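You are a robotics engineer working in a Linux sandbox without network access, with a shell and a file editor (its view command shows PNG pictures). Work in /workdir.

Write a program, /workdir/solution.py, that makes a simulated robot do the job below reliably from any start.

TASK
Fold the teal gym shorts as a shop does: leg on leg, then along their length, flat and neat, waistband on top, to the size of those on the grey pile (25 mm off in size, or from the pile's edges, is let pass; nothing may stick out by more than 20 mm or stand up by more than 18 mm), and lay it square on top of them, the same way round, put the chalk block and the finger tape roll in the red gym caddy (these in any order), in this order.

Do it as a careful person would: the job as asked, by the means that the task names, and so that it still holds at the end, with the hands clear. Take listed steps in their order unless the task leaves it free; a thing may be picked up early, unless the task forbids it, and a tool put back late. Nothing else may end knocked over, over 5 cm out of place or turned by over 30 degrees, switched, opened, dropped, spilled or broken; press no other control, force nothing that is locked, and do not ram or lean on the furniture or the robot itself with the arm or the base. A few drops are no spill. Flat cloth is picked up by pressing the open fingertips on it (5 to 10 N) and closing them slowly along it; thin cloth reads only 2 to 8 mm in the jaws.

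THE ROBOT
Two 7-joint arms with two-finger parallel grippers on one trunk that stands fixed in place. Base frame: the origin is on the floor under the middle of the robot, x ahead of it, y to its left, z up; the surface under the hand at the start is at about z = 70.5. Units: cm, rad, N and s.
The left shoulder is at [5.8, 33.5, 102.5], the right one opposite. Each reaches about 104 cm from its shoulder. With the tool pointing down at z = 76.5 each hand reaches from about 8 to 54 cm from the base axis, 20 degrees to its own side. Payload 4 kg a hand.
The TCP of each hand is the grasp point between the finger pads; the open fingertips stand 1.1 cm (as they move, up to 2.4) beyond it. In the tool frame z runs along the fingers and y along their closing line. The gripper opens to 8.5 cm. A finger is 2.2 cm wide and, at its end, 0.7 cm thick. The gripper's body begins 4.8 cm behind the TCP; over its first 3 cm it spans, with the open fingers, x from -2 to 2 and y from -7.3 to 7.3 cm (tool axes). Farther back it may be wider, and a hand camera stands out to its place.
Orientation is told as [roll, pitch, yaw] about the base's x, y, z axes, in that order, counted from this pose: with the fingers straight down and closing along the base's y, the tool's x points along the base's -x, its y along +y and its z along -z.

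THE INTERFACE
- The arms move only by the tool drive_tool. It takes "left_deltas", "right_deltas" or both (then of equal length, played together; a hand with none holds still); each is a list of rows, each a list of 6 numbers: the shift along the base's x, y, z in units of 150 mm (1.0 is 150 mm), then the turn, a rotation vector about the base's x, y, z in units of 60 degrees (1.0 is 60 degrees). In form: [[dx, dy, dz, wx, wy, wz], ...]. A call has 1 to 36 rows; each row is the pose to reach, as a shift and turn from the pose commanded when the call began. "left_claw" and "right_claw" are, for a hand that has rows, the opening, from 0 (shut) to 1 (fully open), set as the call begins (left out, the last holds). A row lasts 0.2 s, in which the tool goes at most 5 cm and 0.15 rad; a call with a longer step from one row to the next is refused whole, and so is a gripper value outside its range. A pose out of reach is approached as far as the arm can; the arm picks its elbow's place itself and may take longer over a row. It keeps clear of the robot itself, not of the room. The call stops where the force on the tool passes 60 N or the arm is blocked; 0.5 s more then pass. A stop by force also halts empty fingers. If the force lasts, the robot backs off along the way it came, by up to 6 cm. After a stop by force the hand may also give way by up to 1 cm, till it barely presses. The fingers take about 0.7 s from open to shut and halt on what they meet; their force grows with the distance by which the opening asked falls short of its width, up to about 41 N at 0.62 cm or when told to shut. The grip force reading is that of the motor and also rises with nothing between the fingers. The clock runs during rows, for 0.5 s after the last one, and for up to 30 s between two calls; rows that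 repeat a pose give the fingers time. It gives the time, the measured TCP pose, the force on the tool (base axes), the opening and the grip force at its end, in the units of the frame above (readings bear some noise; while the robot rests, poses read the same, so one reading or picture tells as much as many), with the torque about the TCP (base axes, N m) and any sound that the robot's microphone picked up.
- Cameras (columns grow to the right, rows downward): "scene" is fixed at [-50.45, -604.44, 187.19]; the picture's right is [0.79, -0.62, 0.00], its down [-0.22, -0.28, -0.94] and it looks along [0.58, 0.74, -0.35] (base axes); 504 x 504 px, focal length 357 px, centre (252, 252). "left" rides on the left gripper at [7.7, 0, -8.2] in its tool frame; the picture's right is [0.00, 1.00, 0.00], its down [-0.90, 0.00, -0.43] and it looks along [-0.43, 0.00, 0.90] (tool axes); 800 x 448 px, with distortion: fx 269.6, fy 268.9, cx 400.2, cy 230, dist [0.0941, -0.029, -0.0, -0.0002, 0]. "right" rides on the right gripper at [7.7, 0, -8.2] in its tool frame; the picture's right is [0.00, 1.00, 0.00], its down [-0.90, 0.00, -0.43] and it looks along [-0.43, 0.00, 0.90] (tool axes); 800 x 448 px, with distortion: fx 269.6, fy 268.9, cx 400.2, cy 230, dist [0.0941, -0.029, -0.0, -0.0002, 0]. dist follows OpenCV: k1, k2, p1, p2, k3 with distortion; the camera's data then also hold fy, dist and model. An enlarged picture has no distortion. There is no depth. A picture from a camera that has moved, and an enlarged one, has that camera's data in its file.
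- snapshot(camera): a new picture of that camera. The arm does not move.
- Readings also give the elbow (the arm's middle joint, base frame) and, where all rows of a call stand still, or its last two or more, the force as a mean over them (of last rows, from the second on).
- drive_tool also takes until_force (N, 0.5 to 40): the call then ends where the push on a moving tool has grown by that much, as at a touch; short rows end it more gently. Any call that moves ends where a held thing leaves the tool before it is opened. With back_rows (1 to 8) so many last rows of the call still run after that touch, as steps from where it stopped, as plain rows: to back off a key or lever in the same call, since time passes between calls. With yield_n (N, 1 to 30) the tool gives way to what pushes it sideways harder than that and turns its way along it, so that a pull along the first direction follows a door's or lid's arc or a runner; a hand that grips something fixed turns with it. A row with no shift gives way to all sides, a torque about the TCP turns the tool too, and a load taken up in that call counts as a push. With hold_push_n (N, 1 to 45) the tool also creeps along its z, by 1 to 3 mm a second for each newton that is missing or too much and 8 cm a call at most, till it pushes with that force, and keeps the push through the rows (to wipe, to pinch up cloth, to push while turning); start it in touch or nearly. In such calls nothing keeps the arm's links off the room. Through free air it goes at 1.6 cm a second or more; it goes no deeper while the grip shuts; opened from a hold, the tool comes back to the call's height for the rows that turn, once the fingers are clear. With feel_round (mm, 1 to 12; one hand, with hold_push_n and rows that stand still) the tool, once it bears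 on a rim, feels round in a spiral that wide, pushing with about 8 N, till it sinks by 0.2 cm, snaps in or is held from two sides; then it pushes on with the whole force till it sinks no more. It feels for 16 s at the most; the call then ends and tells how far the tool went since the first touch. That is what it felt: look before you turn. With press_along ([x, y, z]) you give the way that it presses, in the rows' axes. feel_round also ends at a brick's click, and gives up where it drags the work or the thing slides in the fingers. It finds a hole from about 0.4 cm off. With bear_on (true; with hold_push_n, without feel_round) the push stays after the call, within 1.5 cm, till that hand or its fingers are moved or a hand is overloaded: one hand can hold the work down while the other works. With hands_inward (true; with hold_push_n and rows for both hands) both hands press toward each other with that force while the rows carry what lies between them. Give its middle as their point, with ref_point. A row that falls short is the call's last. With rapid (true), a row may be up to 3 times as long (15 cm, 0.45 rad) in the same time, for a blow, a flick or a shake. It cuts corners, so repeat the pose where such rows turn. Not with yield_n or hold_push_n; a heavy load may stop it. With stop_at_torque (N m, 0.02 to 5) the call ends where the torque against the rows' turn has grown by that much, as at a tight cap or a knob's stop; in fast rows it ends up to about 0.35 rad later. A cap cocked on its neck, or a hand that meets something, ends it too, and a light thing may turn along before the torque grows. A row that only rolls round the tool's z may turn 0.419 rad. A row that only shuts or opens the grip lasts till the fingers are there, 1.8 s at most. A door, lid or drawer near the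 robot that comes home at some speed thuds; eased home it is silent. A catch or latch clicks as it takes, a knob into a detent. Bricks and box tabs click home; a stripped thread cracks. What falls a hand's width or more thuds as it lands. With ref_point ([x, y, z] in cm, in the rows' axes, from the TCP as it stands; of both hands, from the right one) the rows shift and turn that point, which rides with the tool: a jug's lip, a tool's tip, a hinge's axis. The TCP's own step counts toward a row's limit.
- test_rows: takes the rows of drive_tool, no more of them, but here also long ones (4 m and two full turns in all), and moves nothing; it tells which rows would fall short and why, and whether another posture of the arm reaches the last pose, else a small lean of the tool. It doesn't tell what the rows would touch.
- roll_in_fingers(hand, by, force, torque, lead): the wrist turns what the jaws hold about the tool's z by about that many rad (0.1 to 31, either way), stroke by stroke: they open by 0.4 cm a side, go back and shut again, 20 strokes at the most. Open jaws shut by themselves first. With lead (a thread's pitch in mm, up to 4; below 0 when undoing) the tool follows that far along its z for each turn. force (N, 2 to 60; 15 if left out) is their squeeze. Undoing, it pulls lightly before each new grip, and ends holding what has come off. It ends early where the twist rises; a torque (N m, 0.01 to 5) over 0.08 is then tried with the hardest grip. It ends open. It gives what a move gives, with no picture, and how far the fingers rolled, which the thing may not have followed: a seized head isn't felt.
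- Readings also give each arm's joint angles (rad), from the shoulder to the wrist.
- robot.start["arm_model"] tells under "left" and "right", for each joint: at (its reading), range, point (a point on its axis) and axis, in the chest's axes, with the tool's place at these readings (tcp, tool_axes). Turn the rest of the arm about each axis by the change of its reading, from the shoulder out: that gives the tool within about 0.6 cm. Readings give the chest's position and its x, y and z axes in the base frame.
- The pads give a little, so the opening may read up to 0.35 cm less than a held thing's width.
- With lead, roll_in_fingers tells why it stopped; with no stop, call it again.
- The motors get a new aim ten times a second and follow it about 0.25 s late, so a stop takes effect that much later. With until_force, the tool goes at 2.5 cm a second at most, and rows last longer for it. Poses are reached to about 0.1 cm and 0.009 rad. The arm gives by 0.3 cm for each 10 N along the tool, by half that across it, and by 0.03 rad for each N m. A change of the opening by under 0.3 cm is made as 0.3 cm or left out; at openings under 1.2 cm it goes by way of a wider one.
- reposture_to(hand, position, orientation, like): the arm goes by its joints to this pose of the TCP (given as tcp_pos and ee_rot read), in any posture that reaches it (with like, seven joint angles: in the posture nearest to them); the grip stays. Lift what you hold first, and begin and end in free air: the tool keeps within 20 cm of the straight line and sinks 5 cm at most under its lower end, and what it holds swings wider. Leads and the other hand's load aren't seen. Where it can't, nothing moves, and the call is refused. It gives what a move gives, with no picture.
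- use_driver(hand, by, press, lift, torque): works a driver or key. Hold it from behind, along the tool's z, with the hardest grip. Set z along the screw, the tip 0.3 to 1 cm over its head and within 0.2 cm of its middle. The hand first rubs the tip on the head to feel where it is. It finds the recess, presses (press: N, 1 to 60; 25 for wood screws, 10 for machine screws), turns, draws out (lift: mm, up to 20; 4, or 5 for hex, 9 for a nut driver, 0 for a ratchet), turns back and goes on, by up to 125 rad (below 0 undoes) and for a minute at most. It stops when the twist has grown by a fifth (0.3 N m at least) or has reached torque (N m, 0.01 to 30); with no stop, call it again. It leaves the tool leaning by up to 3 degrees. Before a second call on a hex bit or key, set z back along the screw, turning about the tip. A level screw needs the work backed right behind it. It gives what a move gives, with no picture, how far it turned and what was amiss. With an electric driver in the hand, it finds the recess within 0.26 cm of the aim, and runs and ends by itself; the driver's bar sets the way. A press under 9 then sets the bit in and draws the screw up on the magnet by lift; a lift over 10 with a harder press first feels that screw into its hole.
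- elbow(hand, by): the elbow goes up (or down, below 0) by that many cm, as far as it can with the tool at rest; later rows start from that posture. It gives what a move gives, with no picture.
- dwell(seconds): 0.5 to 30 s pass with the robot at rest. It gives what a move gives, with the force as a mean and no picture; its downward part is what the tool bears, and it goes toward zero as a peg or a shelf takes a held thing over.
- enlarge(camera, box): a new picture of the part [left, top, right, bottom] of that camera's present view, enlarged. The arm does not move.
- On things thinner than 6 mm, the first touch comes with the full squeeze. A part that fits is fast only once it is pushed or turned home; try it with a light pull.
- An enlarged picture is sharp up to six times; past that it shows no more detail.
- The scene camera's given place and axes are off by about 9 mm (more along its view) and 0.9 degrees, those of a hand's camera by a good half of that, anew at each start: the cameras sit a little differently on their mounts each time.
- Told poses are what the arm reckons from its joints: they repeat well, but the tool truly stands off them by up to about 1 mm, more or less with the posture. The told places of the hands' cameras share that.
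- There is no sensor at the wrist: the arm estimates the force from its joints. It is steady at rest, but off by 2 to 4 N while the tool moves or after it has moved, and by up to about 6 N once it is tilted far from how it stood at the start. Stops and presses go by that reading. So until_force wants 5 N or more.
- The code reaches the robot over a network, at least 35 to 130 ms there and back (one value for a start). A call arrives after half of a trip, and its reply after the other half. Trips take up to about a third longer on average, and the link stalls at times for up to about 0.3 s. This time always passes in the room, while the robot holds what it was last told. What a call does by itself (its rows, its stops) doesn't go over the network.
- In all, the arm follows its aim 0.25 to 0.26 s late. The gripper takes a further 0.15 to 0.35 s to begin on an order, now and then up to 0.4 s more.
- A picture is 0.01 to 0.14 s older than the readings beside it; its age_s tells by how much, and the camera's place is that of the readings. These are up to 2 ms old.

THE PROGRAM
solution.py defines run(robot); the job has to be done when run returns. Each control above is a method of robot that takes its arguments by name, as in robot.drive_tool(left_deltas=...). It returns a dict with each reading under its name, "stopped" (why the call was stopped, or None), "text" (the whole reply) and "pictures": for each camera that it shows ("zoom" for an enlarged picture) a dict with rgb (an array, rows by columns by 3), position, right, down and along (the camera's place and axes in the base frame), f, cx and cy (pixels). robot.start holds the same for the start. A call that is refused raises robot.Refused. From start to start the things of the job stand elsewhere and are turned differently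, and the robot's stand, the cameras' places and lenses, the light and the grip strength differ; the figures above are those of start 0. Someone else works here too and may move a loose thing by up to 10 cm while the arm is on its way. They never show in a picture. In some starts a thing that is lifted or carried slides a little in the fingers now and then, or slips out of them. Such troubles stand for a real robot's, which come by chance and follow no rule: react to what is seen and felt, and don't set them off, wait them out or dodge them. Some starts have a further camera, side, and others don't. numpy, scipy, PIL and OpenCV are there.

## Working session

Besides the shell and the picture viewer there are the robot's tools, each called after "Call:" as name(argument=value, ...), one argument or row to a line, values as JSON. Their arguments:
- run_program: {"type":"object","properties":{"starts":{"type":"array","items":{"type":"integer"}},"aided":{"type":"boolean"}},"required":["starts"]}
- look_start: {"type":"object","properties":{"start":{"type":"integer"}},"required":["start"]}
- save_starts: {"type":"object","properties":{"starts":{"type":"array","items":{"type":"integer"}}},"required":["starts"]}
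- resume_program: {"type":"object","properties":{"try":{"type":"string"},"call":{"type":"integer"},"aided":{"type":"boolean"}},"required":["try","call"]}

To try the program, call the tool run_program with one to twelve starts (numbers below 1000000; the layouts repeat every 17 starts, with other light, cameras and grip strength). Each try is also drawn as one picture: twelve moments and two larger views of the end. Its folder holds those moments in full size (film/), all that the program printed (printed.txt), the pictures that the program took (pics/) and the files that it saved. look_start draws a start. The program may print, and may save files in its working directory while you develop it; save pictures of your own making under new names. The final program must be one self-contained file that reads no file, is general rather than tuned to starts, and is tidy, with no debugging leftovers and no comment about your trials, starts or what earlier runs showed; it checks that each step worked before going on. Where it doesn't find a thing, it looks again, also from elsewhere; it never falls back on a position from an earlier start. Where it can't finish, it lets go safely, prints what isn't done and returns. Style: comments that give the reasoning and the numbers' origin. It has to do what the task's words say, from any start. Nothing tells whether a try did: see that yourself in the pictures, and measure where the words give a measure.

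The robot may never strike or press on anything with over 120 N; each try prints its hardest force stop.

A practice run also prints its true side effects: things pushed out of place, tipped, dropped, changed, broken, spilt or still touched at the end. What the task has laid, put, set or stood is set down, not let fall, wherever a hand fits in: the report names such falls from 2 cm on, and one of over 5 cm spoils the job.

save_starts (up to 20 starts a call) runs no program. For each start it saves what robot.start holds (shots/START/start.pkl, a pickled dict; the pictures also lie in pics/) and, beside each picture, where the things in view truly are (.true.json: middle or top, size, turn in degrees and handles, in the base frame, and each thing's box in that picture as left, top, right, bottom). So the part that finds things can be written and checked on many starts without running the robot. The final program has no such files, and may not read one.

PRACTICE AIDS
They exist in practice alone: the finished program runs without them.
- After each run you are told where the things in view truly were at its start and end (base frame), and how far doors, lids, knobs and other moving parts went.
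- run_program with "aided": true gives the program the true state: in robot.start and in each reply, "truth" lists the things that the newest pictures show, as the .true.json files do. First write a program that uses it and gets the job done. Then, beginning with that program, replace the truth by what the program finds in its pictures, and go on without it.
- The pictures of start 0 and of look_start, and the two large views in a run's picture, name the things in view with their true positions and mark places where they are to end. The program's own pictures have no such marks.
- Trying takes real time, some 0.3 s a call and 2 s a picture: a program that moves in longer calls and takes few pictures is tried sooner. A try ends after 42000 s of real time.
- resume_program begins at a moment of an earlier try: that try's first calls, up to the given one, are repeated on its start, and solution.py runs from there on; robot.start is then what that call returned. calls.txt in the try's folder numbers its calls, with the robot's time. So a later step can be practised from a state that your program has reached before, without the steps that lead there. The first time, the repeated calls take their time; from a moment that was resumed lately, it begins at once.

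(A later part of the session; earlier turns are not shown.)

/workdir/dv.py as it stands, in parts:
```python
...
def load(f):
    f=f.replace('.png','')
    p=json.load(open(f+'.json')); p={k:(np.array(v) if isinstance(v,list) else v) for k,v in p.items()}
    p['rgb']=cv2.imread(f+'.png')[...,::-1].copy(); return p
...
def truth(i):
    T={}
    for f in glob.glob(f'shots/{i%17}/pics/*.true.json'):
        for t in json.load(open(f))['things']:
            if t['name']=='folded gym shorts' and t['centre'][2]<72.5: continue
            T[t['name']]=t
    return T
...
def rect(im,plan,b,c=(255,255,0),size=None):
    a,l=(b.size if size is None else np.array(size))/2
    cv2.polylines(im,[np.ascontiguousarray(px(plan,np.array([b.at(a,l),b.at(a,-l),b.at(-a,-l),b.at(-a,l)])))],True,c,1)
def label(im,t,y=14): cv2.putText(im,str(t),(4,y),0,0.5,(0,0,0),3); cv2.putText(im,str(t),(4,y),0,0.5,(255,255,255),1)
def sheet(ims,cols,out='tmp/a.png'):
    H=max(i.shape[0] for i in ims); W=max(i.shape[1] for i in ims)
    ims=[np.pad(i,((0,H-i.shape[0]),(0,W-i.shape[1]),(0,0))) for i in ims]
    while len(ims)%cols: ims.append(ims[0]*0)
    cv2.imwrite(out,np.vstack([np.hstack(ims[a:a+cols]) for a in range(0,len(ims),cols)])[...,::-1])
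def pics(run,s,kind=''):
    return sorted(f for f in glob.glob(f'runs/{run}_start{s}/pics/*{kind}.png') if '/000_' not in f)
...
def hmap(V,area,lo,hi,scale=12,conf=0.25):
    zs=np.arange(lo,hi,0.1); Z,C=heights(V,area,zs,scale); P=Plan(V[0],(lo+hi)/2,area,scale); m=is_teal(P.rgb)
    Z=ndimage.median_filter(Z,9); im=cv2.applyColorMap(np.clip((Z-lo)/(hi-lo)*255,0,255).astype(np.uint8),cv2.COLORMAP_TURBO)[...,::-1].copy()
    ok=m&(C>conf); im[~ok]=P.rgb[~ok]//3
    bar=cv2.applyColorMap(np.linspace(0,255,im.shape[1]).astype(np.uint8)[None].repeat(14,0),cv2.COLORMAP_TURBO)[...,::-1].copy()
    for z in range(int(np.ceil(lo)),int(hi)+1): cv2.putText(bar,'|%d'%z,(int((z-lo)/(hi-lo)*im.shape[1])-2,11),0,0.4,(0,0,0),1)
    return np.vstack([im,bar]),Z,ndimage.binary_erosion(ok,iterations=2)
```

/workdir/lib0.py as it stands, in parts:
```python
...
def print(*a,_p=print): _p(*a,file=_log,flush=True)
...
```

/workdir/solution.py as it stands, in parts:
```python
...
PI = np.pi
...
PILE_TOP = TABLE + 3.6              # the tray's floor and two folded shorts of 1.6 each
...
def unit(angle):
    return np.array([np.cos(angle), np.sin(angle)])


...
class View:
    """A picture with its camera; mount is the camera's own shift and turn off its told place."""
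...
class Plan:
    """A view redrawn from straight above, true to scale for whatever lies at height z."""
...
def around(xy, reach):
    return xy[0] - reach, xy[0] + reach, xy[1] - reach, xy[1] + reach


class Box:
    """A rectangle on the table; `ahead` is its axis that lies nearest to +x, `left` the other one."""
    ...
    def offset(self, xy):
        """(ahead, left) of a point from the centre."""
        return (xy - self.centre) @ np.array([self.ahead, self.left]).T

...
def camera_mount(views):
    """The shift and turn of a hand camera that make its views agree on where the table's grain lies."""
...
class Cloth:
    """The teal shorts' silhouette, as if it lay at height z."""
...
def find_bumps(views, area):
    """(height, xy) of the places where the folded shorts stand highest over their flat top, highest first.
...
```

Call:
run_program(
  starts=[204,205,206,207,208,209,210,211,216,217,218,220],
  aided=false,
)

```text
start 204: the program ran to its end; ended at 364 s after 216 calls; force stops 0; side effects: none; picture: runs/033_start204/film.png
truly, at the start (base frame, cm): teal gym shorts middle [55.5, -17.3, 74.0], its own corners (two of the hem, then the upper outer ends) [[60.4, -18.4, 70.6], [59.9, -6.6, 70.6], [48.8, -5.4, 71.0], [46.5, -20.2, 70.7]], the middle of its top edge [53.4, -9.6, 70.6], 18% lying open; chalk block middle [73.6, 32.1, 72.0], turned -81.0 degrees; red gym caddy top [73.2, 16.5, 70.9], turned -90.0 degrees; finger tape roll middle [73.0, 43.3, 71.7], turned -83.0 degrees; folded gym shorts middle [49.6, 31.5, 73.3], turned -88.0 degrees; gym caddy middle [73.2, 16.5, 72.7], turned -90.0 degrees; folded gym shorts middle [48.8, 31.3, 71.7], turned -91.0 degrees; linen tray middle [49.9, 32.1, 71.1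], turned -90.0 degrees
truly, at the end (base frame, cm): teal gym shorts middle [48.9, 33.4, 75.1], its own corners (two of the hem, then the upper outer ends) [[53.2, 20.1, 74.3], [56.7, 16.1, 73.8], [63.7, 29.3, 74.1], [61.0, 30.0, 76.4]], the middle of its top edge [62.5, 47.6, 75.4], 30% lying open; chalk block middle [73.0, 12.3, 72.4], turned -90.0 degrees; red gym caddy top [73.2, 16.5, 70.9], turned -90.0 degrees; finger tape roll middle [72.8, 19.8, 72.1], turned -83.0 degrees; gym caddy middle [73.2, 16.5, 72.7], turned -90.0 degrees; folded gym shorts middle [49.6, 31.5, 73.3], turned -88.0 degrees; folded gym shorts middle [48.8, 31.3, 71.7], turned -91.0 degrees; linen tray middle [50.0, 32.1, 71.1], turned -90.0 degrees
truly, parts that move: coffee mill drawer slides from 0 (shut) to 75 (open) mm: 0 at the start, 0 to 0 on the way, 0 at the end; coffee mill crank turns from 0 (shut) to 360 (open) degrees: 0 at the start, 0 to 0 on the way, 0 at the end
The job is done.

start 205: the program ran to its end; ended at 364 s after 208 calls; force stops 0; side effects: none; picture: runs/033_start205/film.png
truly, at the start (base frame, cm): teal gym shorts middle [45.5, -12.3, 74.0], its own corners (two of the hem, then the upper outer ends) [[50.4, -13.4, 70.6], [49.9, -1.6, 70.6], [38.8, -0.4, 71.0], [36.5, -15.2, 70.7]], the middle of its top edge [43.4, -4.6, 70.6], 18% lying open; chalk block middle [61.1, 36.4, 72.0], turned -104.0 degrees; red gym caddy top [62.3, 21.2, 70.9], turned -92.0 degrees; finger tape roll middle [60.8, 46.0, 71.7], turned -97.0 degrees; coffee pad middle [65.0, -47.5, 72.3], turned 0.0 degrees; coffee pad middle [65.0, -47.5, 71.1], turned 0.0 degrees; gym caddy middle [62.3, 21.2, 72.7], turned -92.0 degrees; folded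 gym shorts middle [37.2, 34.0, 73.3], turned -89.0 degrees; coffee mill middle [54.0, -57.0, 78.8], turned -90.0 degrees; folded gym shorts middle [36.4, 33.8, 71.7], turned -91.0 degrees; linen tray middle [37.6, 34.5, 71.1], turned -90.0 degrees; coffee mill drawer middle [51.8, -57.0, 73.7], slid to 0.0 (shut 0.0, open 7.5); coffee dripper middle [75.7, -52.8, 86.4], turned 170.0 degrees; coffee mill crank middle [54.0, -63.7, 90.3], turned to 0.0 degrees (shut 0.0, open 360.0)
truly, at the end (base frame, cm): teal gym shorts middle [35.4, 35.7, 75.1], its own corners (two of the hem, then the upper outer ends) [[41.1, 22.3, 74.3], [43.3, 20.4, 74.6], [49.8, 30.3, 74.9], [48.2, 32.9, 76.0]], the middle of its top edge [49.9, 49.3, 74.5], 30% lying open; chalk block middle [62.0, 17.0, 72.4], turned -90.0 degrees; red gym caddy top [62.3, 21.2, 70.9], turned -92.0 degrees; finger tape roll middle [62.4, 24.8, 72.1], turned -99.0 degrees; gym caddy middle [62.3, 21.2, 72.7], turned -92.0 degrees; folded gym shorts middle [37.2, 34.0, 73.3], turned -89.0 degrees; folded gym shorts middle [36.4, 33.8, 71.7], turned -92.0 degrees; linen tray middle [37.6, 34.6, 71.1], turned -90.0 degrees
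truly, parts that move: coffee mill drawer slides from 0 (shut) to 75 (open) mm: 0 at the start, 0 to 0 on the way, 0 at the end; coffee mill crank turns from 0 (shut) to 360 (open) degrees: 0 at the start, 0 to 0 on the way, 0 at the end
The job is done.

start 206: the program ran to its end; ended at 325 s after 196 calls; force stops 0; side effects: none; picture: runs/033_start206/film.png
truly, at the start (base frame, cm): teal gym shorts middle [50.5, -12.3, 74.0], its own corners (two of the hem, then the upper outer ends) [[55.4, -13.4, 70.6], [54.9, -1.6, 70.6], [43.8, -0.4, 71.0], [41.5, -15.2, 70.7]], the middle of its top edge [48.4, -4.6, 70.6], 18% lying open; chalk block middle [68.6, 36.6, 72.0], turned -72.0 degrees; red gym caddy top [66.7, 22.4, 70.9], turned -89.0 degrees; finger tape roll middle [67.3, 45.8, 71.7], turned -69.0 degrees; gym caddy middle [66.7, 22.4, 72.7], turned -89.0 degrees; folded gym shorts middle [41.0, 36.4, 73.3], turned -90.0 degrees; folded gym shorts middle [40.2, 36.3, 71.7], turned -92.0 degrees; linen tray middle [41.4, 37.0, 71.1], turned -91.0 degrees
truly, at the end (base frame, cm): teal gym shorts middle [39.8, 37.6, 75.0], its own corners (two of the hem, then the upper outer ends) [[45.8, 21.8, 74.3], [47.6, 23.1, 74.5], [54.4, 34.2, 74.4], [53.1, 34.5, 75.6]], the middle of its top edge [53.5, 52.0, 75.7], 31% lying open; chalk block middle [66.6, 18.2, 72.4], turned -88.0 degrees; red gym caddy top [66.7, 22.4, 70.9], turned -89.0 degrees; finger tape roll middle [66.5, 26.2, 72.1], turned -71.0 degrees; gym caddy middle [66.7, 22.4, 72.7], turned -89.0 degrees; folded gym shorts middle [41.1, 36.4, 73.3], turned -90.0 degrees; folded gym shorts middle [40.3, 36.3, 71.7], turned -92.0 degrees; linen tray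 middle [41.5, 37.0, 71.1], turned -91.0 degrees
truly, parts that move: coffee mill drawer slides from 0 (shut) to 75 (open) mm: 0 at the start, 0 to 0 on the way, 0 at the end
The job is done.

start 207: the program ran to its end; ended at 368 s after 221 calls; force stops 0; side effects: none; picture: runs/033_start207/film.png
truly, at the start (base frame, cm): teal gym shorts middle [45.5, 2.7, 74.0], its own corners (two of the hem, then the upper outer ends) [[50.4, 1.6, 70.6], [49.9, 13.4, 70.6], [38.8, 14.6, 71.0], [36.5, -0.2, 70.7]], the middle of its top edge [43.4, 10.4, 70.6], 18% lying open; chalk block middle [64.7, 52.0, 72.0], turned -122.0 degrees; red gym caddy top [63.2, 36.5, 70.9], turned -90.0 degrees; finger tape roll middle [61.6, 62.8, 71.7], turned -107.0 degrees; folded gym shorts middle [37.8, 47.5, 73.3], turned -90.0 degrees; folded gym shorts middle [37.0, 47.4, 71.7], turned -93.0 degrees; linen tray middle [38.2, 48.0, 71.1], turned -92.0 degrees; gym caddy middle [63.2, 36.5, 72.7], turned -90.0 degrees
truly, at the end (base frame, cm): teal gym shorts middle [37.5, 48.6, 75.0], its own corners (two of the hem, then the upper outer ends) [[42.7, 33.5, 74.3], [44.1, 32.4, 73.9], [51.7, 44.5, 74.2], [51.0, 45.1, 75.7]], the middle of its top edge [51.4, 63.2, 75.1], 32% lying open; chalk block middle [63.0, 32.5, 72.4], turned -90.0 degrees; red gym caddy top [63.2, 36.5, 70.9], turned -90.0 degrees; finger tape roll middle [62.9, 39.9, 72.1], turned -107.0 degrees; gym caddy middle [63.2, 36.5, 72.7], turned -90.0 degrees; folded gym shorts middle [37.8, 47.5, 73.3], turned -90.0 degrees; folded gym shorts middle [37.0, 47.5, 71.7], turned -93.0 degrees; linen tray middle [38.2, 48.0, 71.1], turned -92.0 degrees
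truly, parts that move: coffee mill crank turns from 0 (shut) to 360 (open) degrees: 0 at the start, 0 to 0 on the way, 0 at the end; coffee mill drawer slides from 0 (shut) to 75 (open) mm: 0 at the start, 0 to 0 on the way, 0 at the end
The job is done.

start 208: the program ran to its end; ended at 363 s after 210 calls; force stops 0; side effects: none; picture: runs/033_start208/film.png
truly, at the start (base frame, cm): teal gym shorts middle [55.5, -2.3, 74.0], its own corners (two of the hem, then the upper outer ends) [[60.4, -3.4, 70.6], [59.9, 8.4, 70.6], [48.8, 9.6, 71.0], [46.5, -5.2, 70.7]], the middle of its top edge [53.4, 5.4, 70.6], 18% lying open; chalk block middle [70.7, 43.8, 72.0], turned -81.0 degrees; red gym caddy top [72.3, 28.6, 70.9], turned -93.0 degrees; finger tape roll middle [72.4, 53.3, 71.7], turned -79.0 degrees; folded gym shorts middle [47.8, 43.5, 73.3], turned -89.0 degrees; folded gym shorts middle [47.0, 43.2, 71.7], turned -91.0 degrees; linen tray middle [48.2, 44.0, 71.1], turned -90.0 degrees; coffee mill crank middle [64.0, -53.7, 90.3], turned to 0.0 degrees (shut 0.0, open 360.0); coffee mill middle [64.0, -47.0, 78.8], turned -90.0 degrees; coffee pad middle [75.0, -37.5, 72.3], turned 0.0 degrees; coffee mill drawer middle [61.8, -47.0, 73.7], slid to 0.0 (shut 0.0, open 7.5); coffee pad middle [75.0, -37.5, 71.1], turned 0.0 degrees
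truly, at the end (base frame, cm): teal gym shorts middle [46.4, 45.3, 75.1], its own corners (two of the hem, then the upper outer ends) [[50.2, 33.6, 74.3], [54.6, 28.8, 74.2], [60.5, 40.0, 74.6], [59.7, 43.2, 75.3]], the middle of its top edge [59.9, 59.0, 74.7], 31% lying open; chalk block middle [71.5, 24.4, 72.4], turned -91.0 degrees; red gym caddy top [72.3, 28.6, 70.9], turned -93.0 degrees; finger tape roll middle [72.2, 31.9, 72.1], turned -79.0 degrees; gym caddy middle [72.3, 28.6, 72.7], turned -93.0 degrees; folded gym shorts middle [47.9, 43.5, 73.3], turned -89.0 degrees; folded gym shorts middle [47.1, 43.2, 71.7], turned -91.0 degrees; linen tray middle [48.2, 44.0, 71.1], turned -90.0 degrees
truly, parts that move: coffee mill crank turns from 0 (shut) to 360 (open) degrees: 0 at the start, 0 to 0 on the way, 0 at the end; coffee mill drawer slides from 0 (shut) to 75 (open) mm: 0 at the start, 0 to 0 on the way, 0 at the end
The job is done.

start 209: the program ran to its end; ended at 322 s after 197 calls; force stops 0; side effects: none; picture: runs/033_start209/film.png
truly, at the start (base frame, cm): teal gym shorts middle [50.5, -2.3, 74.0], its own corners (two of the hem, then the upper outer ends) [[55.4, -3.4, 70.6], [54.9, 8.4, 70.6], [43.8, 9.6, 71.0], [41.5, -5.2, 70.7]], the middle of its top edge [48.4, 5.4, 70.6], 18% lying open; chalk block middle [69.8, 45.3, 72.0], turned -108.0 degrees; red gym caddy top [67.9, 31.3, 70.9], turned -92.0 degrees; finger tape roll middle [68.5, 53.5, 71.7], turned -92.0 degrees; coffee mill crank middle [59.0, -53.7, 90.3], turned to 0.0 degrees (shut 0.0, open 360.0); coffee mill middle [59.0, -47.0, 78.8], turned -90.0 degrees; folded gym shorts middle [42.7, 41.4, 73.3], turned -93.0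 degrees; coffee mill drawer middle [56.8, -47.0, 73.7], slid to 0.0 (shut 0.0, open 7.5); coffee pad middle [70.0, -37.5, 72.3], turned 0.0 degrees; folded gym shorts middle [41.8, 41.8, 71.7], turned -96.0 degrees; coffee pad middle [70.0, -37.5, 71.1], turned 0.0 degrees; linen tray middle [43.1, 41.9, 71.1], turned -95.0 degrees; coffee dripper middle [80.7, -42.8, 86.4], turned 170.0 degrees
truly, at the end (base frame, cm): teal gym shorts middle [41.8, 43.2, 75.0], its own corners (two of the hem, then the upper outer ends) [[45.7, 27.3, 74.3], [48.8, 26.1, 74.9], [56.2, 38.1, 74.2], [54.7, 38.0, 75.3]], the middle of its top edge [57.0, 55.6, 75.4], 31% lying open; chalk block middle [67.6, 27.2, 72.4], turned -92.0 degrees; red gym caddy top [67.9, 31.3, 70.9], turned -92.0 degrees; finger tape roll middle [67.9, 34.8, 72.1], turned -94.0 degrees; gym caddy middle [67.9, 31.3, 72.7], turned -92.0 degrees; folded gym shorts middle [42.7, 41.4, 73.3], turned -93.0 degrees; folded gym shorts middle [41.9, 41.8, 71.7], turned -96.0 degrees; linen tray middle [43.1, 41.9, 71.1], turned -95.0 degrees
truly, parts that move: coffee mill crank turns from 0 (shut) to 360 (open) degrees: 0 at the start, 0 to 0 on the way, 0 at the end; coffee mill drawer slides from 0 (shut) to 75 (open) mm: 0 at the start, 0 to 0 on the way, 0 at the end
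The job is done.

start 210: the program ran to its end; ended at 370 s after 232 calls; force stops 0; side effects: none; picture: runs/033_start210/film.png
truly, at the start (base frame, cm): teal gym shorts middle [45.5, -7.3, 74.0], its own corners (two of the hem, then the upper outer ends) [[50.4, -8.4, 70.6], [49.9, 3.4, 70.6], [38.8, 4.6, 71.0], [36.5, -10.2, 70.7]], the middle of its top edge [43.4, 0.4, 70.6], 18% lying open; chalk block middle [60.4, 41.7, 72.0], turned -59.0 degrees; red gym caddy top [62.3, 26.5, 70.9], turned -90.0 degrees; finger tape roll middle [62.9, 51.8, 71.7], turned -82.0 degrees; gym caddy middle [62.3, 26.5, 72.7], turned -90.0 degrees; folded gym shorts middle [37.4, 38.7, 73.3], turned -88.0 degrees; folded gym shorts middle [36.6, 38.5, 71.7], turned -90.0 degrees; linen tray middle [37.8, 39.2, 71.1], turned -89.0 degrees; coffee mill crank middle [54.0, -58.7, 90.3], turned to 0.0 degrees (shut 0.0, open 360.0); coffee pad middle [65.0, -42.5, 72.3], turned 0.0 degrees; coffee dripper middle [75.7, -47.8, 86.4], turned 170.0 degrees; coffee pad middle [65.0, -42.5, 71.1], turned 0.0 degrees; coffee mill middle [54.0, -52.0, 78.8], turned -90.0 degrees; coffee mill drawer middle [51.8, -52.0, 73.7], slid to 0.0 (shut 0.0, open 7.5)
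truly, at the end (base frame, cm): teal gym shorts middle [36.0, 40.1, 75.0], its own corners (two of the hem, then the upper outer ends) [[42.0, 28.3, 74.3], [44.3, 26.6, 74.3], [51.4, 36.3, 74.2], [49.2, 37.0, 75.7]], the middle of its top edge [49.8, 54.3, 75.8], 31% lying open; chalk block middle [61.9, 22.5, 72.4], turned -89.0 degrees; red gym caddy top [62.3, 26.5, 70.9], turned -90.0 degrees; finger tape roll middle [61.9, 30.0, 72.1], turned -82.0 degrees; gym caddy middle [62.3, 26.5, 72.7], turned -90.0 degrees; folded gym shorts middle [37.4, 38.7, 73.3], turned -88.0 degrees; folded gym shorts middle [36.7, 38.5, 71.7], turned -90.0 degrees; linen tray middle [37.8, 39.2, 71.1], turned -89.0 degrees
truly, parts that move: coffee mill crank turns from 0 (shut) to 360 (open) degrees: 0 at the start, 0 to 0 on the way, 0 at the end; coffee mill drawer slides from 0 (shut) to 75 (open) mm: 0 at the start, 0 to 0 on the way, 0 at the end
Trying again: an arm was stopped on its way (stopped in row 3 (left hand): the held thing left the tool; the commanded pose is now the measured one)
Trying again: an arm was stopped on its way (stopped in row 3 (left hand): the held thing left the tool; the commanded pose is now the measured one)
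Trying again: an arm was stopped on its way (stopped in row 3 (left hand): the held thing left the tool; the commanded pose is now the measured one)
The job is done.

start 211: the program ran to its end; ended at 371 s after 220 calls; force stops 0; side effects: none; picture: runs/033_start211/film.png
truly, at the start (base frame, cm): teal gym shorts middle [55.2, 4.5, 74.0], its own corners (two of the hem, then the upper outer ends) [[60.0, 3.5, 70.6], [59.3, 15.2, 70.6], [48.2, 16.2, 71.0], [46.2, 1.4, 70.7]], the middle of its top edge [52.9, 12.1, 70.6], 18% lying open; chalk block middle [71.1, 45.6, 72.0], turned -78.0 degrees; red gym caddy top [72.8, 31.7, 70.9], turned -92.0 degrees; finger tape roll middle [72.6, 53.3, 71.7], turned -94.0 degrees; coffee mill crank middle [64.0, -53.7, 90.3], turned to 0.0 degrees (shut 0.0, open 360.0); coffee mill middle [64.0, -47.0, 78.8], turned -90.0 degrees; coffee mill drawer middle [61.8, -47.0, 73.7], slid to 0.0 (shut 0.0, open 7.5); coffee pad middle [75.0, -37.5, 72.3], turned 0.0 degrees; coffee pad middle [75.0, -37.5, 71.1], turned 0.0 degrees; folded gym shorts middle [48.9, 46.7, 73.3], turned -88.0 degrees; folded gym shorts middle [48.1, 46.5, 71.7], turned -91.0 degrees; linen tray middle [49.2, 47.2, 71.1], turned -89.0 degrees; gym caddy middle [72.8, 31.7, 72.7], turned -92.0 degrees; coffee dripper middle [85.7, -42.8, 86.4], turned 170.0 degrees
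truly, at the end (base frame, cm): teal gym shorts middle [47.7, 47.9, 75.1], its own corners (two of the hem, then the upper outer ends) [[52.4, 37.4, 74.3], [55.5, 33.1, 74.2], [61.7, 41.8, 74.5], [60.7, 44.5, 75.5]], the middle of its top edge [62.1, 60.9, 74.4], 31% lying open; chalk block middle [72.5, 27.4, 72.4], turned -90.0 degrees; red gym caddy top [72.8, 31.7, 70.9], turned -92.0 degrees; finger tape roll middle [72.8, 34.9, 72.1], turned -94.0 degrees; gym caddy middle [72.8, 31.7, 72.7], turned -92.0 degrees; folded gym shorts middle [48.9, 46.7, 73.3], turned -88.0 degrees; folded gym shorts middle [48.1, 46.5, 71.7], turned -91.0 degrees; linen tray middle [49.3, 47.2, 71.1], turned -89.0 degrees
truly, parts that move: coffee mill crank turns from 0 (shut) to 360 (open) degrees: 0 at the start, 0 to 0 on the way, 0 at the end; coffee mill drawer slides from 0 (shut) to 75 (open) mm: 0 at the start, 0 to 0 on the way, 0 at the end
The job is done.

start 216: the program ran to its end; ended at 374 s after 217 calls; force stops 0; side effects: none; picture: runs/033_start216/film.png
truly, at the start (base frame, cm): teal gym shorts middle [45.5, -2.3, 74.0], its own corners (two of the hem, then the upper outer ends) [[50.4, -3.4, 70.6], [49.9, 8.4, 70.6], [38.8, 9.6, 71.0], [36.5, -5.2, 70.7]], the middle of its top edge [43.4, 5.4, 70.6], 18% lying open; chalk block middle [62.7, 45.6, 72.0], turned -86.0 degrees; red gym caddy top [61.8, 29.2, 70.9], turned -99.0 degrees; finger tape roll middle [62.4, 55.2, 71.7], turned -89.0 degrees; folded gym shorts middle [36.7, 45.6, 73.3], turned -89.0 degrees; gym caddy middle [61.8, 29.2, 72.7], turned -99.0 degrees; folded gym shorts middle [35.9, 45.4, 71.7], turned -91.0 degrees; linen tray middle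 [37.1, 46.2, 71.1], turned -90.0 degrees; coffee mill crank middle [54.0, -53.7, 90.3], turned to 0.0 degrees (shut 0.0, open 360.0); coffee pad middle [65.0, -37.5, 72.3], turned 0.0 degrees; coffee dripper middle [75.7, -42.8, 86.4], turned 170.0 degrees; coffee mill middle [54.0, -47.0, 78.8], turned -90.0 degrees; coffee pad middle [65.0, -37.5, 71.1], turned 0.0 degrees; coffee mill drawer middle [51.8, -47.0, 73.7], slid to 0.0 (shut 0.0, open 7.5)
truly, at the end (base frame, cm): teal gym shorts middle [35.2, 47.1, 75.1], its own corners (two of the hem, then the upper outer ends) [[40.7, 34.3, 74.3], [45.5, 33.4, 73.8], [49.2, 42.3, 74.6], [47.8, 45.1, 76.4]], the middle of its top edge [48.2, 60.9, 74.6], 30% lying open; chalk block middle [61.1, 25.3, 72.4], turned -99.0 degrees; red gym caddy top [61.8, 29.2, 70.9], turned -99.0 degrees; finger tape roll middle [62.3, 32.8, 72.1], turned -89.0 degrees; gym caddy middle [61.8, 29.2, 72.7], turned -99.0 degrees; folded gym shorts middle [36.7, 45.7, 73.3], turned -89.0 degrees; folded gym shorts middle [35.9, 45.4, 71.7], turned -91.0 degrees; linen tray middle [37.1, 46.2, 71.1], turned -90.0 degrees
truly, parts that move: coffee mill crank turns from 0 (shut) to 360 (open) degrees: 0 at the start, 0 to 0 on the way, 0 at the end; coffee mill drawer slides from 0 (shut) to 75 (open) mm: 0 at the start, 0 to 0 on the way, 0 at the end
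The job is done.

start 217: the program ran to its end; ended at 350 s after 214 calls; force stops 0; side effects: none; picture: runs/033_start217/film.png
truly, at the start (base frame, cm): teal gym shorts middle [48.2, -12.4, 74.0], its own corners (two of the hem, then the upper outer ends) [[53.1, -13.4, 70.6], [52.5, -1.7, 70.6], [41.4, -0.5, 71.0], [39.3, -15.4, 70.7]], the middle of its top edge [46.1, -4.8, 70.6], 18% lying open; chalk block middle [69.7, 37.2, 72.0], turned -101.0 degrees; red gym caddy top [68.2, 21.5, 70.9], turned -90.0 degrees; finger tape roll middle [66.5, 45.4, 71.7], turned -77.0 degrees; folded gym shorts middle [42.4, 32.3, 73.3], turned -84.0 degrees; folded gym shorts middle [41.8, 32.4, 71.7], turned -87.0 degrees; coffee mill crank middle [59.0, -63.7, 90.3], turned to 0.0 degrees (shut 0.0, open 360.0); linen tray middle [42.8, 32.9, 71.1], turned -85.0 degrees; coffee mill middle [59.0, -57.0, 78.8], turned -90.0 degrees; coffee pad middle [70.0, -47.5, 72.3], turned 0.0 degrees; coffee mill drawer middle [56.8, -57.0, 73.7], slid to 0.0 (shut 0.0, open 7.5); coffee pad middle [70.0, -47.5, 71.1], turned 0.0 degrees
truly, at the end (base frame, cm): teal gym shorts middle [41.6, 33.6, 75.1], its own corners (two of the hem, then the upper outer ends) [[45.3, 21.1, 74.3], [51.2, 19.2, 73.5], [56.6, 29.8, 74.6], [54.7, 31.5, 75.8]], the middle of its top edge [54.7, 48.7, 74.4], 31% lying open; chalk block middle [68.1, 17.3, 72.4], turned -89.0 degrees; red gym caddy top [68.2, 21.5, 70.9], turned -90.0 degrees; finger tape roll middle [68.1, 24.7, 72.1], turned -77.0 degrees; gym caddy middle [68.2, 21.5, 72.7], turned -90.0 degrees; folded gym shorts middle [42.5, 32.3, 73.3], turned -84.0 degrees; folded gym shorts middle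 [41.8, 32.5, 71.7], turned -86.0 degrees; linen tray middle [42.8, 32.9, 71.1], turned -85.0 degrees
truly, parts that move: coffee mill crank turns from 0 (shut) to 360 (open) degrees: 0 at the start, 0 to 0 on the way, 0 at the end; coffee mill drawer slides from 0 (shut) to 75 (open) mm: 0 at the start, 0 to 0 on the way, 0 at the end
The job is done.

start 218: the program ran to its end; ended at 371 s after 220 calls; force stops 0; side effects: none; picture: runs/033_start218/film.png
truly, at the start (base frame, cm): teal gym shorts middle [55.5, -12.3, 74.0], its own corners (two of the hem, then the upper outer ends) [[60.4, -13.4, 70.6], [59.9, -1.6, 70.6], [48.8, -0.4, 71.0], [46.5, -15.2, 70.7]], the middle of its top edge [53.4, -4.6, 70.6], 18% lying open; chalk block middle [70.8, 35.3, 72.0], turned -88.0 degrees; red gym caddy top [73.2, 21.5, 70.9], turned -90.0 degrees; finger tape roll middle [74.2, 43.3, 71.7], turned -110.0 degrees; folded gym shorts middle [47.5, 36.2, 73.3], turned -96.0 degrees; folded gym shorts middle [46.8, 36.9, 71.7], turned -98.0 degrees; linen tray middle [48.0, 36.7, 71.1], turned -97.0 degrees; coffee mill crank middle [64.0, -63.7, 90.3], turned to 0.0 degrees (shut 0.0, open 360.0)
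truly, at the end (base frame, cm): teal gym shorts middle [47.2, 38.0, 75.1], its own corners (two of the hem, then the upper outer ends) [[50.8, 23.9, 74.3], [53.4, 20.7, 74.3], [60.9, 32.1, 74.8], [59.5, 33.3, 75.9]], the middle of its top edge [62.4, 50.1, 74.5], 30% lying open; chalk block middle [73.2, 17.8, 72.4], turned -90.0 degrees; red gym caddy top [73.2, 21.5, 70.9], turned -90.0 degrees; finger tape roll middle [73.0, 25.2, 72.1], turned -110.0 degrees; gym caddy middle [73.2, 21.5, 72.7], turned -90.0 degrees; folded gym shorts middle [47.6, 36.2, 73.3], turned -96.0 degrees; folded gym shorts middle [46.8, 36.9, 71.7], turned -98.0 degrees; linen tray middle [48.0, 36.7, 71.1], turned -97.0 degrees
truly, parts that move: coffee mill crank turns from 0 (shut) to 360 (open) degrees: 0 at the start, 0 to 0 on the way, 0 at the end; coffee mill drawer slides from 0 (shut) to 75 (open) mm: 0 at the start, 0 to 0 on the way, 0 at the end
The job is done.

start 220: the program ran to its end; ended at 340 s after 196 calls; force stops 0; side effects: none; picture: runs/033_start220/film.png
truly, at the start (base frame, cm): teal gym shorts middle [50.5, -7.3, 74.0], its own corners (two of the hem, then the upper outer ends) [[55.4, -8.4, 70.6], [54.9, 3.4, 70.6], [43.8, 4.6, 71.0], [41.5, -10.2, 70.7]], the middle of its top edge [48.4, 0.4, 70.6], 18% lying open; chalk block middle [67.6, 41.3, 72.0], turned -112.0 degrees; red gym caddy top [67.0, 20.7, 70.9], turned -85.0 degrees; finger tape roll middle [63.2, 52.5, 71.7], turned -94.0 degrees; gym caddy middle [67.0, 20.7, 72.7], turned -85.0 degrees; folded gym shorts middle [42.5, 40.3, 73.3], turned -88.0 degrees; linen tray middle [42.9, 40.9, 71.1], turned -90.0 degrees; folded gym shorts middle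 [41.7, 40.1, 71.7], turned -91.0 degrees; coffee pad middle [70.0, -42.5, 72.3], turned 0.0 degrees; coffee pad middle [70.0, -42.5, 71.1], turned 0.0 degrees; coffee mill middle [59.0, -52.0, 78.8], turned -90.0 degrees; coffee mill crank middle [59.0, -58.7, 90.3], turned to 0.0 degrees (shut 0.0, open 360.0); coffee mill drawer middle [56.8, -52.0, 73.7], slid to 0.0 (shut 0.0, open 7.5); coffee dripper middle [80.7, -47.8, 86.4], turned 170.0 degrees
truly, at the end (base frame, cm): teal gym shorts middle [41.1, 42.0, 75.1], its own corners (two of the hem, then the upper outer ends) [[46.2, 29.1, 74.3], [49.2, 29.0, 74.3], [55.2, 37.9, 74.5], [54.1, 38.9, 75.8]], the middle of its top edge [54.4, 56.5, 75.4], 30% lying open; chalk block middle [67.0, 16.5, 72.4], turned -85.0 degrees; red gym caddy top [67.0, 20.7, 70.9], turned -85.0 degrees; finger tape roll middle [66.6, 24.1, 72.1], turned -155.0 degrees; gym caddy middle [67.0, 20.7, 72.7], turned -85.0 degrees; folded gym shorts middle [42.6, 40.4, 73.3], turned -89.0 degrees; folded gym shorts middle [41.8, 40.1, 71.7], turned -91.0 degrees; linen tray middle [42.9, 40.9, 71.1], turned -90.0 degrees
truly, parts that move: coffee mill crank turns from 0 (shut) to 360 (open) degrees: 0 at the start, 0 to 0 on the way, 0 at the end; coffee mill drawer slides from 0 (shut) to 75 (open) mm: 0 at the start, 0 to 0 on the way, 0 at the end
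The job is done.
```

```bash
cd /workdir; cp solution.py final_033.py; ls runs/033_start210/ ; ls runs/033_start210/pics/*.png | xargs -n1 basename | tr '\n' ' '; echo; tail -75 runs/033_start210/calls.txt | awk '{printf "%s:%s:%s ", $1,$2,substr($4,1,5)}'; echo
cat > t32.py <<'E'
"""measure the end state of final-build tries"""
from dv import *
import sys
from multiprocessing import Pool
def mount_of(run,s,hand):
    F=sorted(glob.glob(f'runs/{run}_start{s}/pics/*_{hand}.png'))[:4]
    return camera_mount([View(load(f),np.zeros(6)) for f in F])
def one(a):
    run,s=a
    t=truth(int(s))['folded gym shorts']; p=np.array(t['centre'][:2]); M=mount_of(run,s,'left')
    F=pics(run,s); Zs=[k for k,f in enumerate(F) if 'zoom' in f]
    v=View(load(F[Zs[-1]+1]),M); V=[View(load(F[k]),M) for k in Zs[-3:]][::-1]
    b=Box([p+[1,1],p-[1,1]],0.); b.turn=np.radians(t['yaw']+90); b.ahead,b.left=unit(b.turn),unit(b.turn+PI/2); b.centre=p
    o=b.offset(Cloth(v,PILE_TOP+1,around(p,35),scale=8).outline); m=Box(o)
    off=np.r_[-o.min(0),o.max(0)]-np.tile([13.9,15.85],2)
    hm,Z,ok=hmap(V,around(p,19),73.5,78.5,scale=9,conf=0.2)
    bump=find_bumps(V,around(p,18))[0][0]
    txt='%s size-pile %s own %s turn %4.1f beyond[near,right,far,left] %s bump %.1f p99.7-med %.1f'%(s,np.round(np.ptp(o,axis=0)-[27.8,31.7],1),np.round(m.size-[27.8,31.7],1),np.degrees(m.turn),np.round(off,1),bump,np.percentile(Z[ok],99.7)-np.median(Z[ok]))
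    P=Plan(V[0],75.1,around(p,19),9); im=P.rgb.copy(); rect(im,P,b,size=(27.8,31.7)); label(im,s); label(hm,s)
    last=[f for f in F if 'left' in f][-1]; c=np.array(truth(int(s))['red gym caddy']['centre'][:2]) if 'centre' in truth(int(s))['red gym caddy'] else np.array(truth(int(s))['red gym caddy']['top'][:2])
    cad=Plan(View(load(last),M),73,around(c,13),9).rgb.copy(); label(cad,s)
    return txt,im,hm,cad
if __name__=='__main__':
    R=Pool(2).map(one,[(sys.argv[1],s) for s in sys.argv[2:]])
    print('\n'.join(r[0] for r in R))
    sheet([r[1] for r in R],4); sheet([r[2] for r in R],4,'tmp/b.png'); sheet([r[3] for r in R],6,'tmp/c.png')
E
python3 t32.py 033 204 205 206 207 208 209 210 211 216 217 218 220
```

```text
calls.txt
film
film.png
pics
printed.txt
solution.py
000_left.png 000_right.png 000_scene.png 003_left.png 004_right.png 006_left.png 007_right.png 010_left.png 011_right.png 012_left.png 013_left.png 014_right.png 016_right.png 019_right.png 029_right.png 031_right.png 033_right.png 047_right.png 065_right.png 067_left.png 083_left.png 100_left.png 152_left.png 153_zoom.png 155_left.png 156_zoom.png 158_left.png 159_zoom.png 163_left.png 176_left.png 177_zoom.png 179_left.png 180_zoom.png 182_left.png 183_zoom.png 187_left.png 189_right.png 190_left.png 191_left.png 193_left.png 195_left.png 202_right.png 203_left.png 204_left.png 206_left.png 208_left.png 215_right.png 216_left.png 217_left.png 219_left.png 221_left.png 228_right.png 229_left.png 230_left.png 232_left.png 234_left.png 238_right.png 241_right.png 246_right.png 247_left.png 249_right.png 250_left.png 251_left.png 253_left.png 255_left.png 260_right.png 262_right.png 267_right.png 268_left.png 
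158:279.0:snaps 159:279.1:snaps 160:279.9:snaps 161:281.8:drive 162:281.8:snaps 163:284.0:drive 164:284.1:snaps 165:287.4:drive 166:289.3:drive 167:290.6:drive 168:291.6:drive 169:293.3:drive 170:293.4:snaps 171:293.5:snaps 172:294.2:snaps 173:296.2:drive 174:296.3:snaps 175:298.8:drive 176:298.8:snaps 177:302.1:drive 178:304.0:drive 179:305.2:drive 180:306.2:drive 181:308.1:drive 182:308.1:snaps 183:308.2:snaps 184:308.9:snaps 185:310.9:drive 186:310.9:snaps 187:313.5:drive 188:313.6:snaps 189:317.0:drive 190:318.9:drive 191:320.0:drive 192:321.0:drive 193:323.1:drive 194:323.1:snaps 195:323.3:snaps 196:323.9:snaps 197:326.0:drive 198:326.0:snaps 199:328.7:drive 200:328.7:snaps 201:332.2:drive 202:334.1:drive 203:335.2:drive 204:335.2:snaps 205:337.5:drive 206:337.5:snaps 207:341.1:drive 208:342.2:drive 209:343.6:drive 210:345.7:drive 211:345.8:snaps 212:345.9:snaps 213:347.4:drive 214:347.4:snaps 215:347.6:snaps 216:347.8:snaps 217:350.4:drive 218:350.4:snaps 219:352.2:drive 220:352.3:snaps 221:355.7:drive 222:357.6:drive 223:358.7:drive 224:358.8:snaps 225:361.3:drive 226:361.4:snaps 227:364.9:drive 228:366.1:drive 229:367.4:drive 230:369.4:drive 231:369.4:snaps 232:369.5:snaps 
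204 size-pile [ 0.  -0.4] own [-0.1 -0.5] turn -1.5 beyond[near,right,far,left] [-0.2 -0.5  0.2  0.1] bump 0.8 p99.7-med 1.2
205 size-pile [-0.3 -1. ] own [-0.5 -1.2] turn -1.0 beyond[near,right,far,left] [ 0.6 -1.3 -0.9  0.2] bump 0.8 p99.7-med 1.7
206 size-pile [-0.7 -0.6] own [-0.8 -0.7] turn  1.0 beyond[near,right,far,left] [-0.2 -0.4 -0.5 -0.2] bump 0.8 p99.7-med 0.9
207 size-pile [ 0.1 -0.6] own [ 0.1 -0.6] turn  0.0 beyond[near,right,far,left] [-0.5 -0.3  0.6 -0.2] bump 1.0 p99.7-med 0.9
208 size-pile [ 0.3 -0.9] own [ 0.2 -0.8] turn -1.0 beyond[near,right,far,left] [ 0.4 -1.3 -0.1  0.3] bump 1.4 p99.7-med 1.1
209 size-pile [ 0.5 -1.1] own [-0.1 -1.4] turn -2.3 beyond[near,right,far,left] [ 0.3 -1.4  0.2  0.2] bump 0.8 p99.7-med 1.0
210 size-pile [ 0.2 -1.3] own [ 0.3 -1.5] turn -0.8 beyond[near,right,far,left] [ 0.4 -1.  -0.2 -0.3] bump 1.0 p99.7-med 1.2
211 size-pile [ 0.2 -0.3] own [-0.4 -0.8] turn -2.0 beyond[near,right,far,left] [ 0.5 -0.1 -0.3 -0.2] bump 0.8 p99.7-med 1.1
216 size-pile [-0.2 -1.7] own [-0.6 -1.9] turn  2.1 beyond[near,right,far,left] [ 0.7 -1.6 -0.9 -0. ] bump 1.0 p99.7-med 1.2
217 size-pile [-0.  -0.6] own [-0.3 -1. ] turn -1.9 beyond[near,right,far,left] [ 0.  -0.7 -0.   0. ] bump 1.2 p99.7-med 1.2
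218 size-pile [-0.4 -1.1] own [-0.4 -1.3] turn -1.1 beyond[near,right,far,left] [-0.3 -1.1 -0.1  0.1] bump 1.4 p99.7-med 1.1
220 size-pile [-1.1 -1.1] own [-1.2 -1.1] turn -0.1 beyond[near,right,far,left] [ 0.  -1.  -1.2 -0.1] bump 0.8 p99.7-med 1.2
```

```bash
cd /workdir; ls; cmp solution.py final_033.py && echo same; wc -l solution.py; ls tmp | head -50; ls runs | tail -15
```

```text
__pycache__
dv.py
e1.py
e2.py
e3.py
e4.py
e5.py
e6.py
e7.py
ed.py
fake.py
final_033.py
keys.py
lib0.py
log.txt
mk.sh
mont.py
names.py
pics
pk
runs
shots
sm.sh
sol.py
solution.py
src
src_v1
src_v2
src_v3
src_v4
src_v5
src_v6
src_v7
src_v8
start0
t1.py
t10.py
t11.py
t12.py
t13.py
t14.py
t15.py
t16.py
t17.py
t18.py
t19.py
t2.py
t20.py
t21.py
t22.py
t23.py
t24.py
t25.py
t26.py
t27.py
t28.py
t29.py
t3.py
t30.py
t31.py
t32.py
t4.py
t5.py
t6.py
t7.py
t8.py
t9.py
tmp
vt.py
x1.py
x10.py
x11.py
x12.py
x12.tpl
x2.py
x3.py
x4.py
x5.py
x6.py
x6d.py
x7.py
x8.py
x9.py
same
1210 solution.py
a.png
a1.png
a2.png
a3.png
b.png
c.png
c.py
h.py
m.png
ov0.png
ov1.png
ov2.png
v.png
030_start143
031_start124
032_start140
033_start204
033_start205
033_start206
033_start207
033_start208
033_start209
033_start210
033_start211
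033_start216
033_start217
033_start218
033_start220
```

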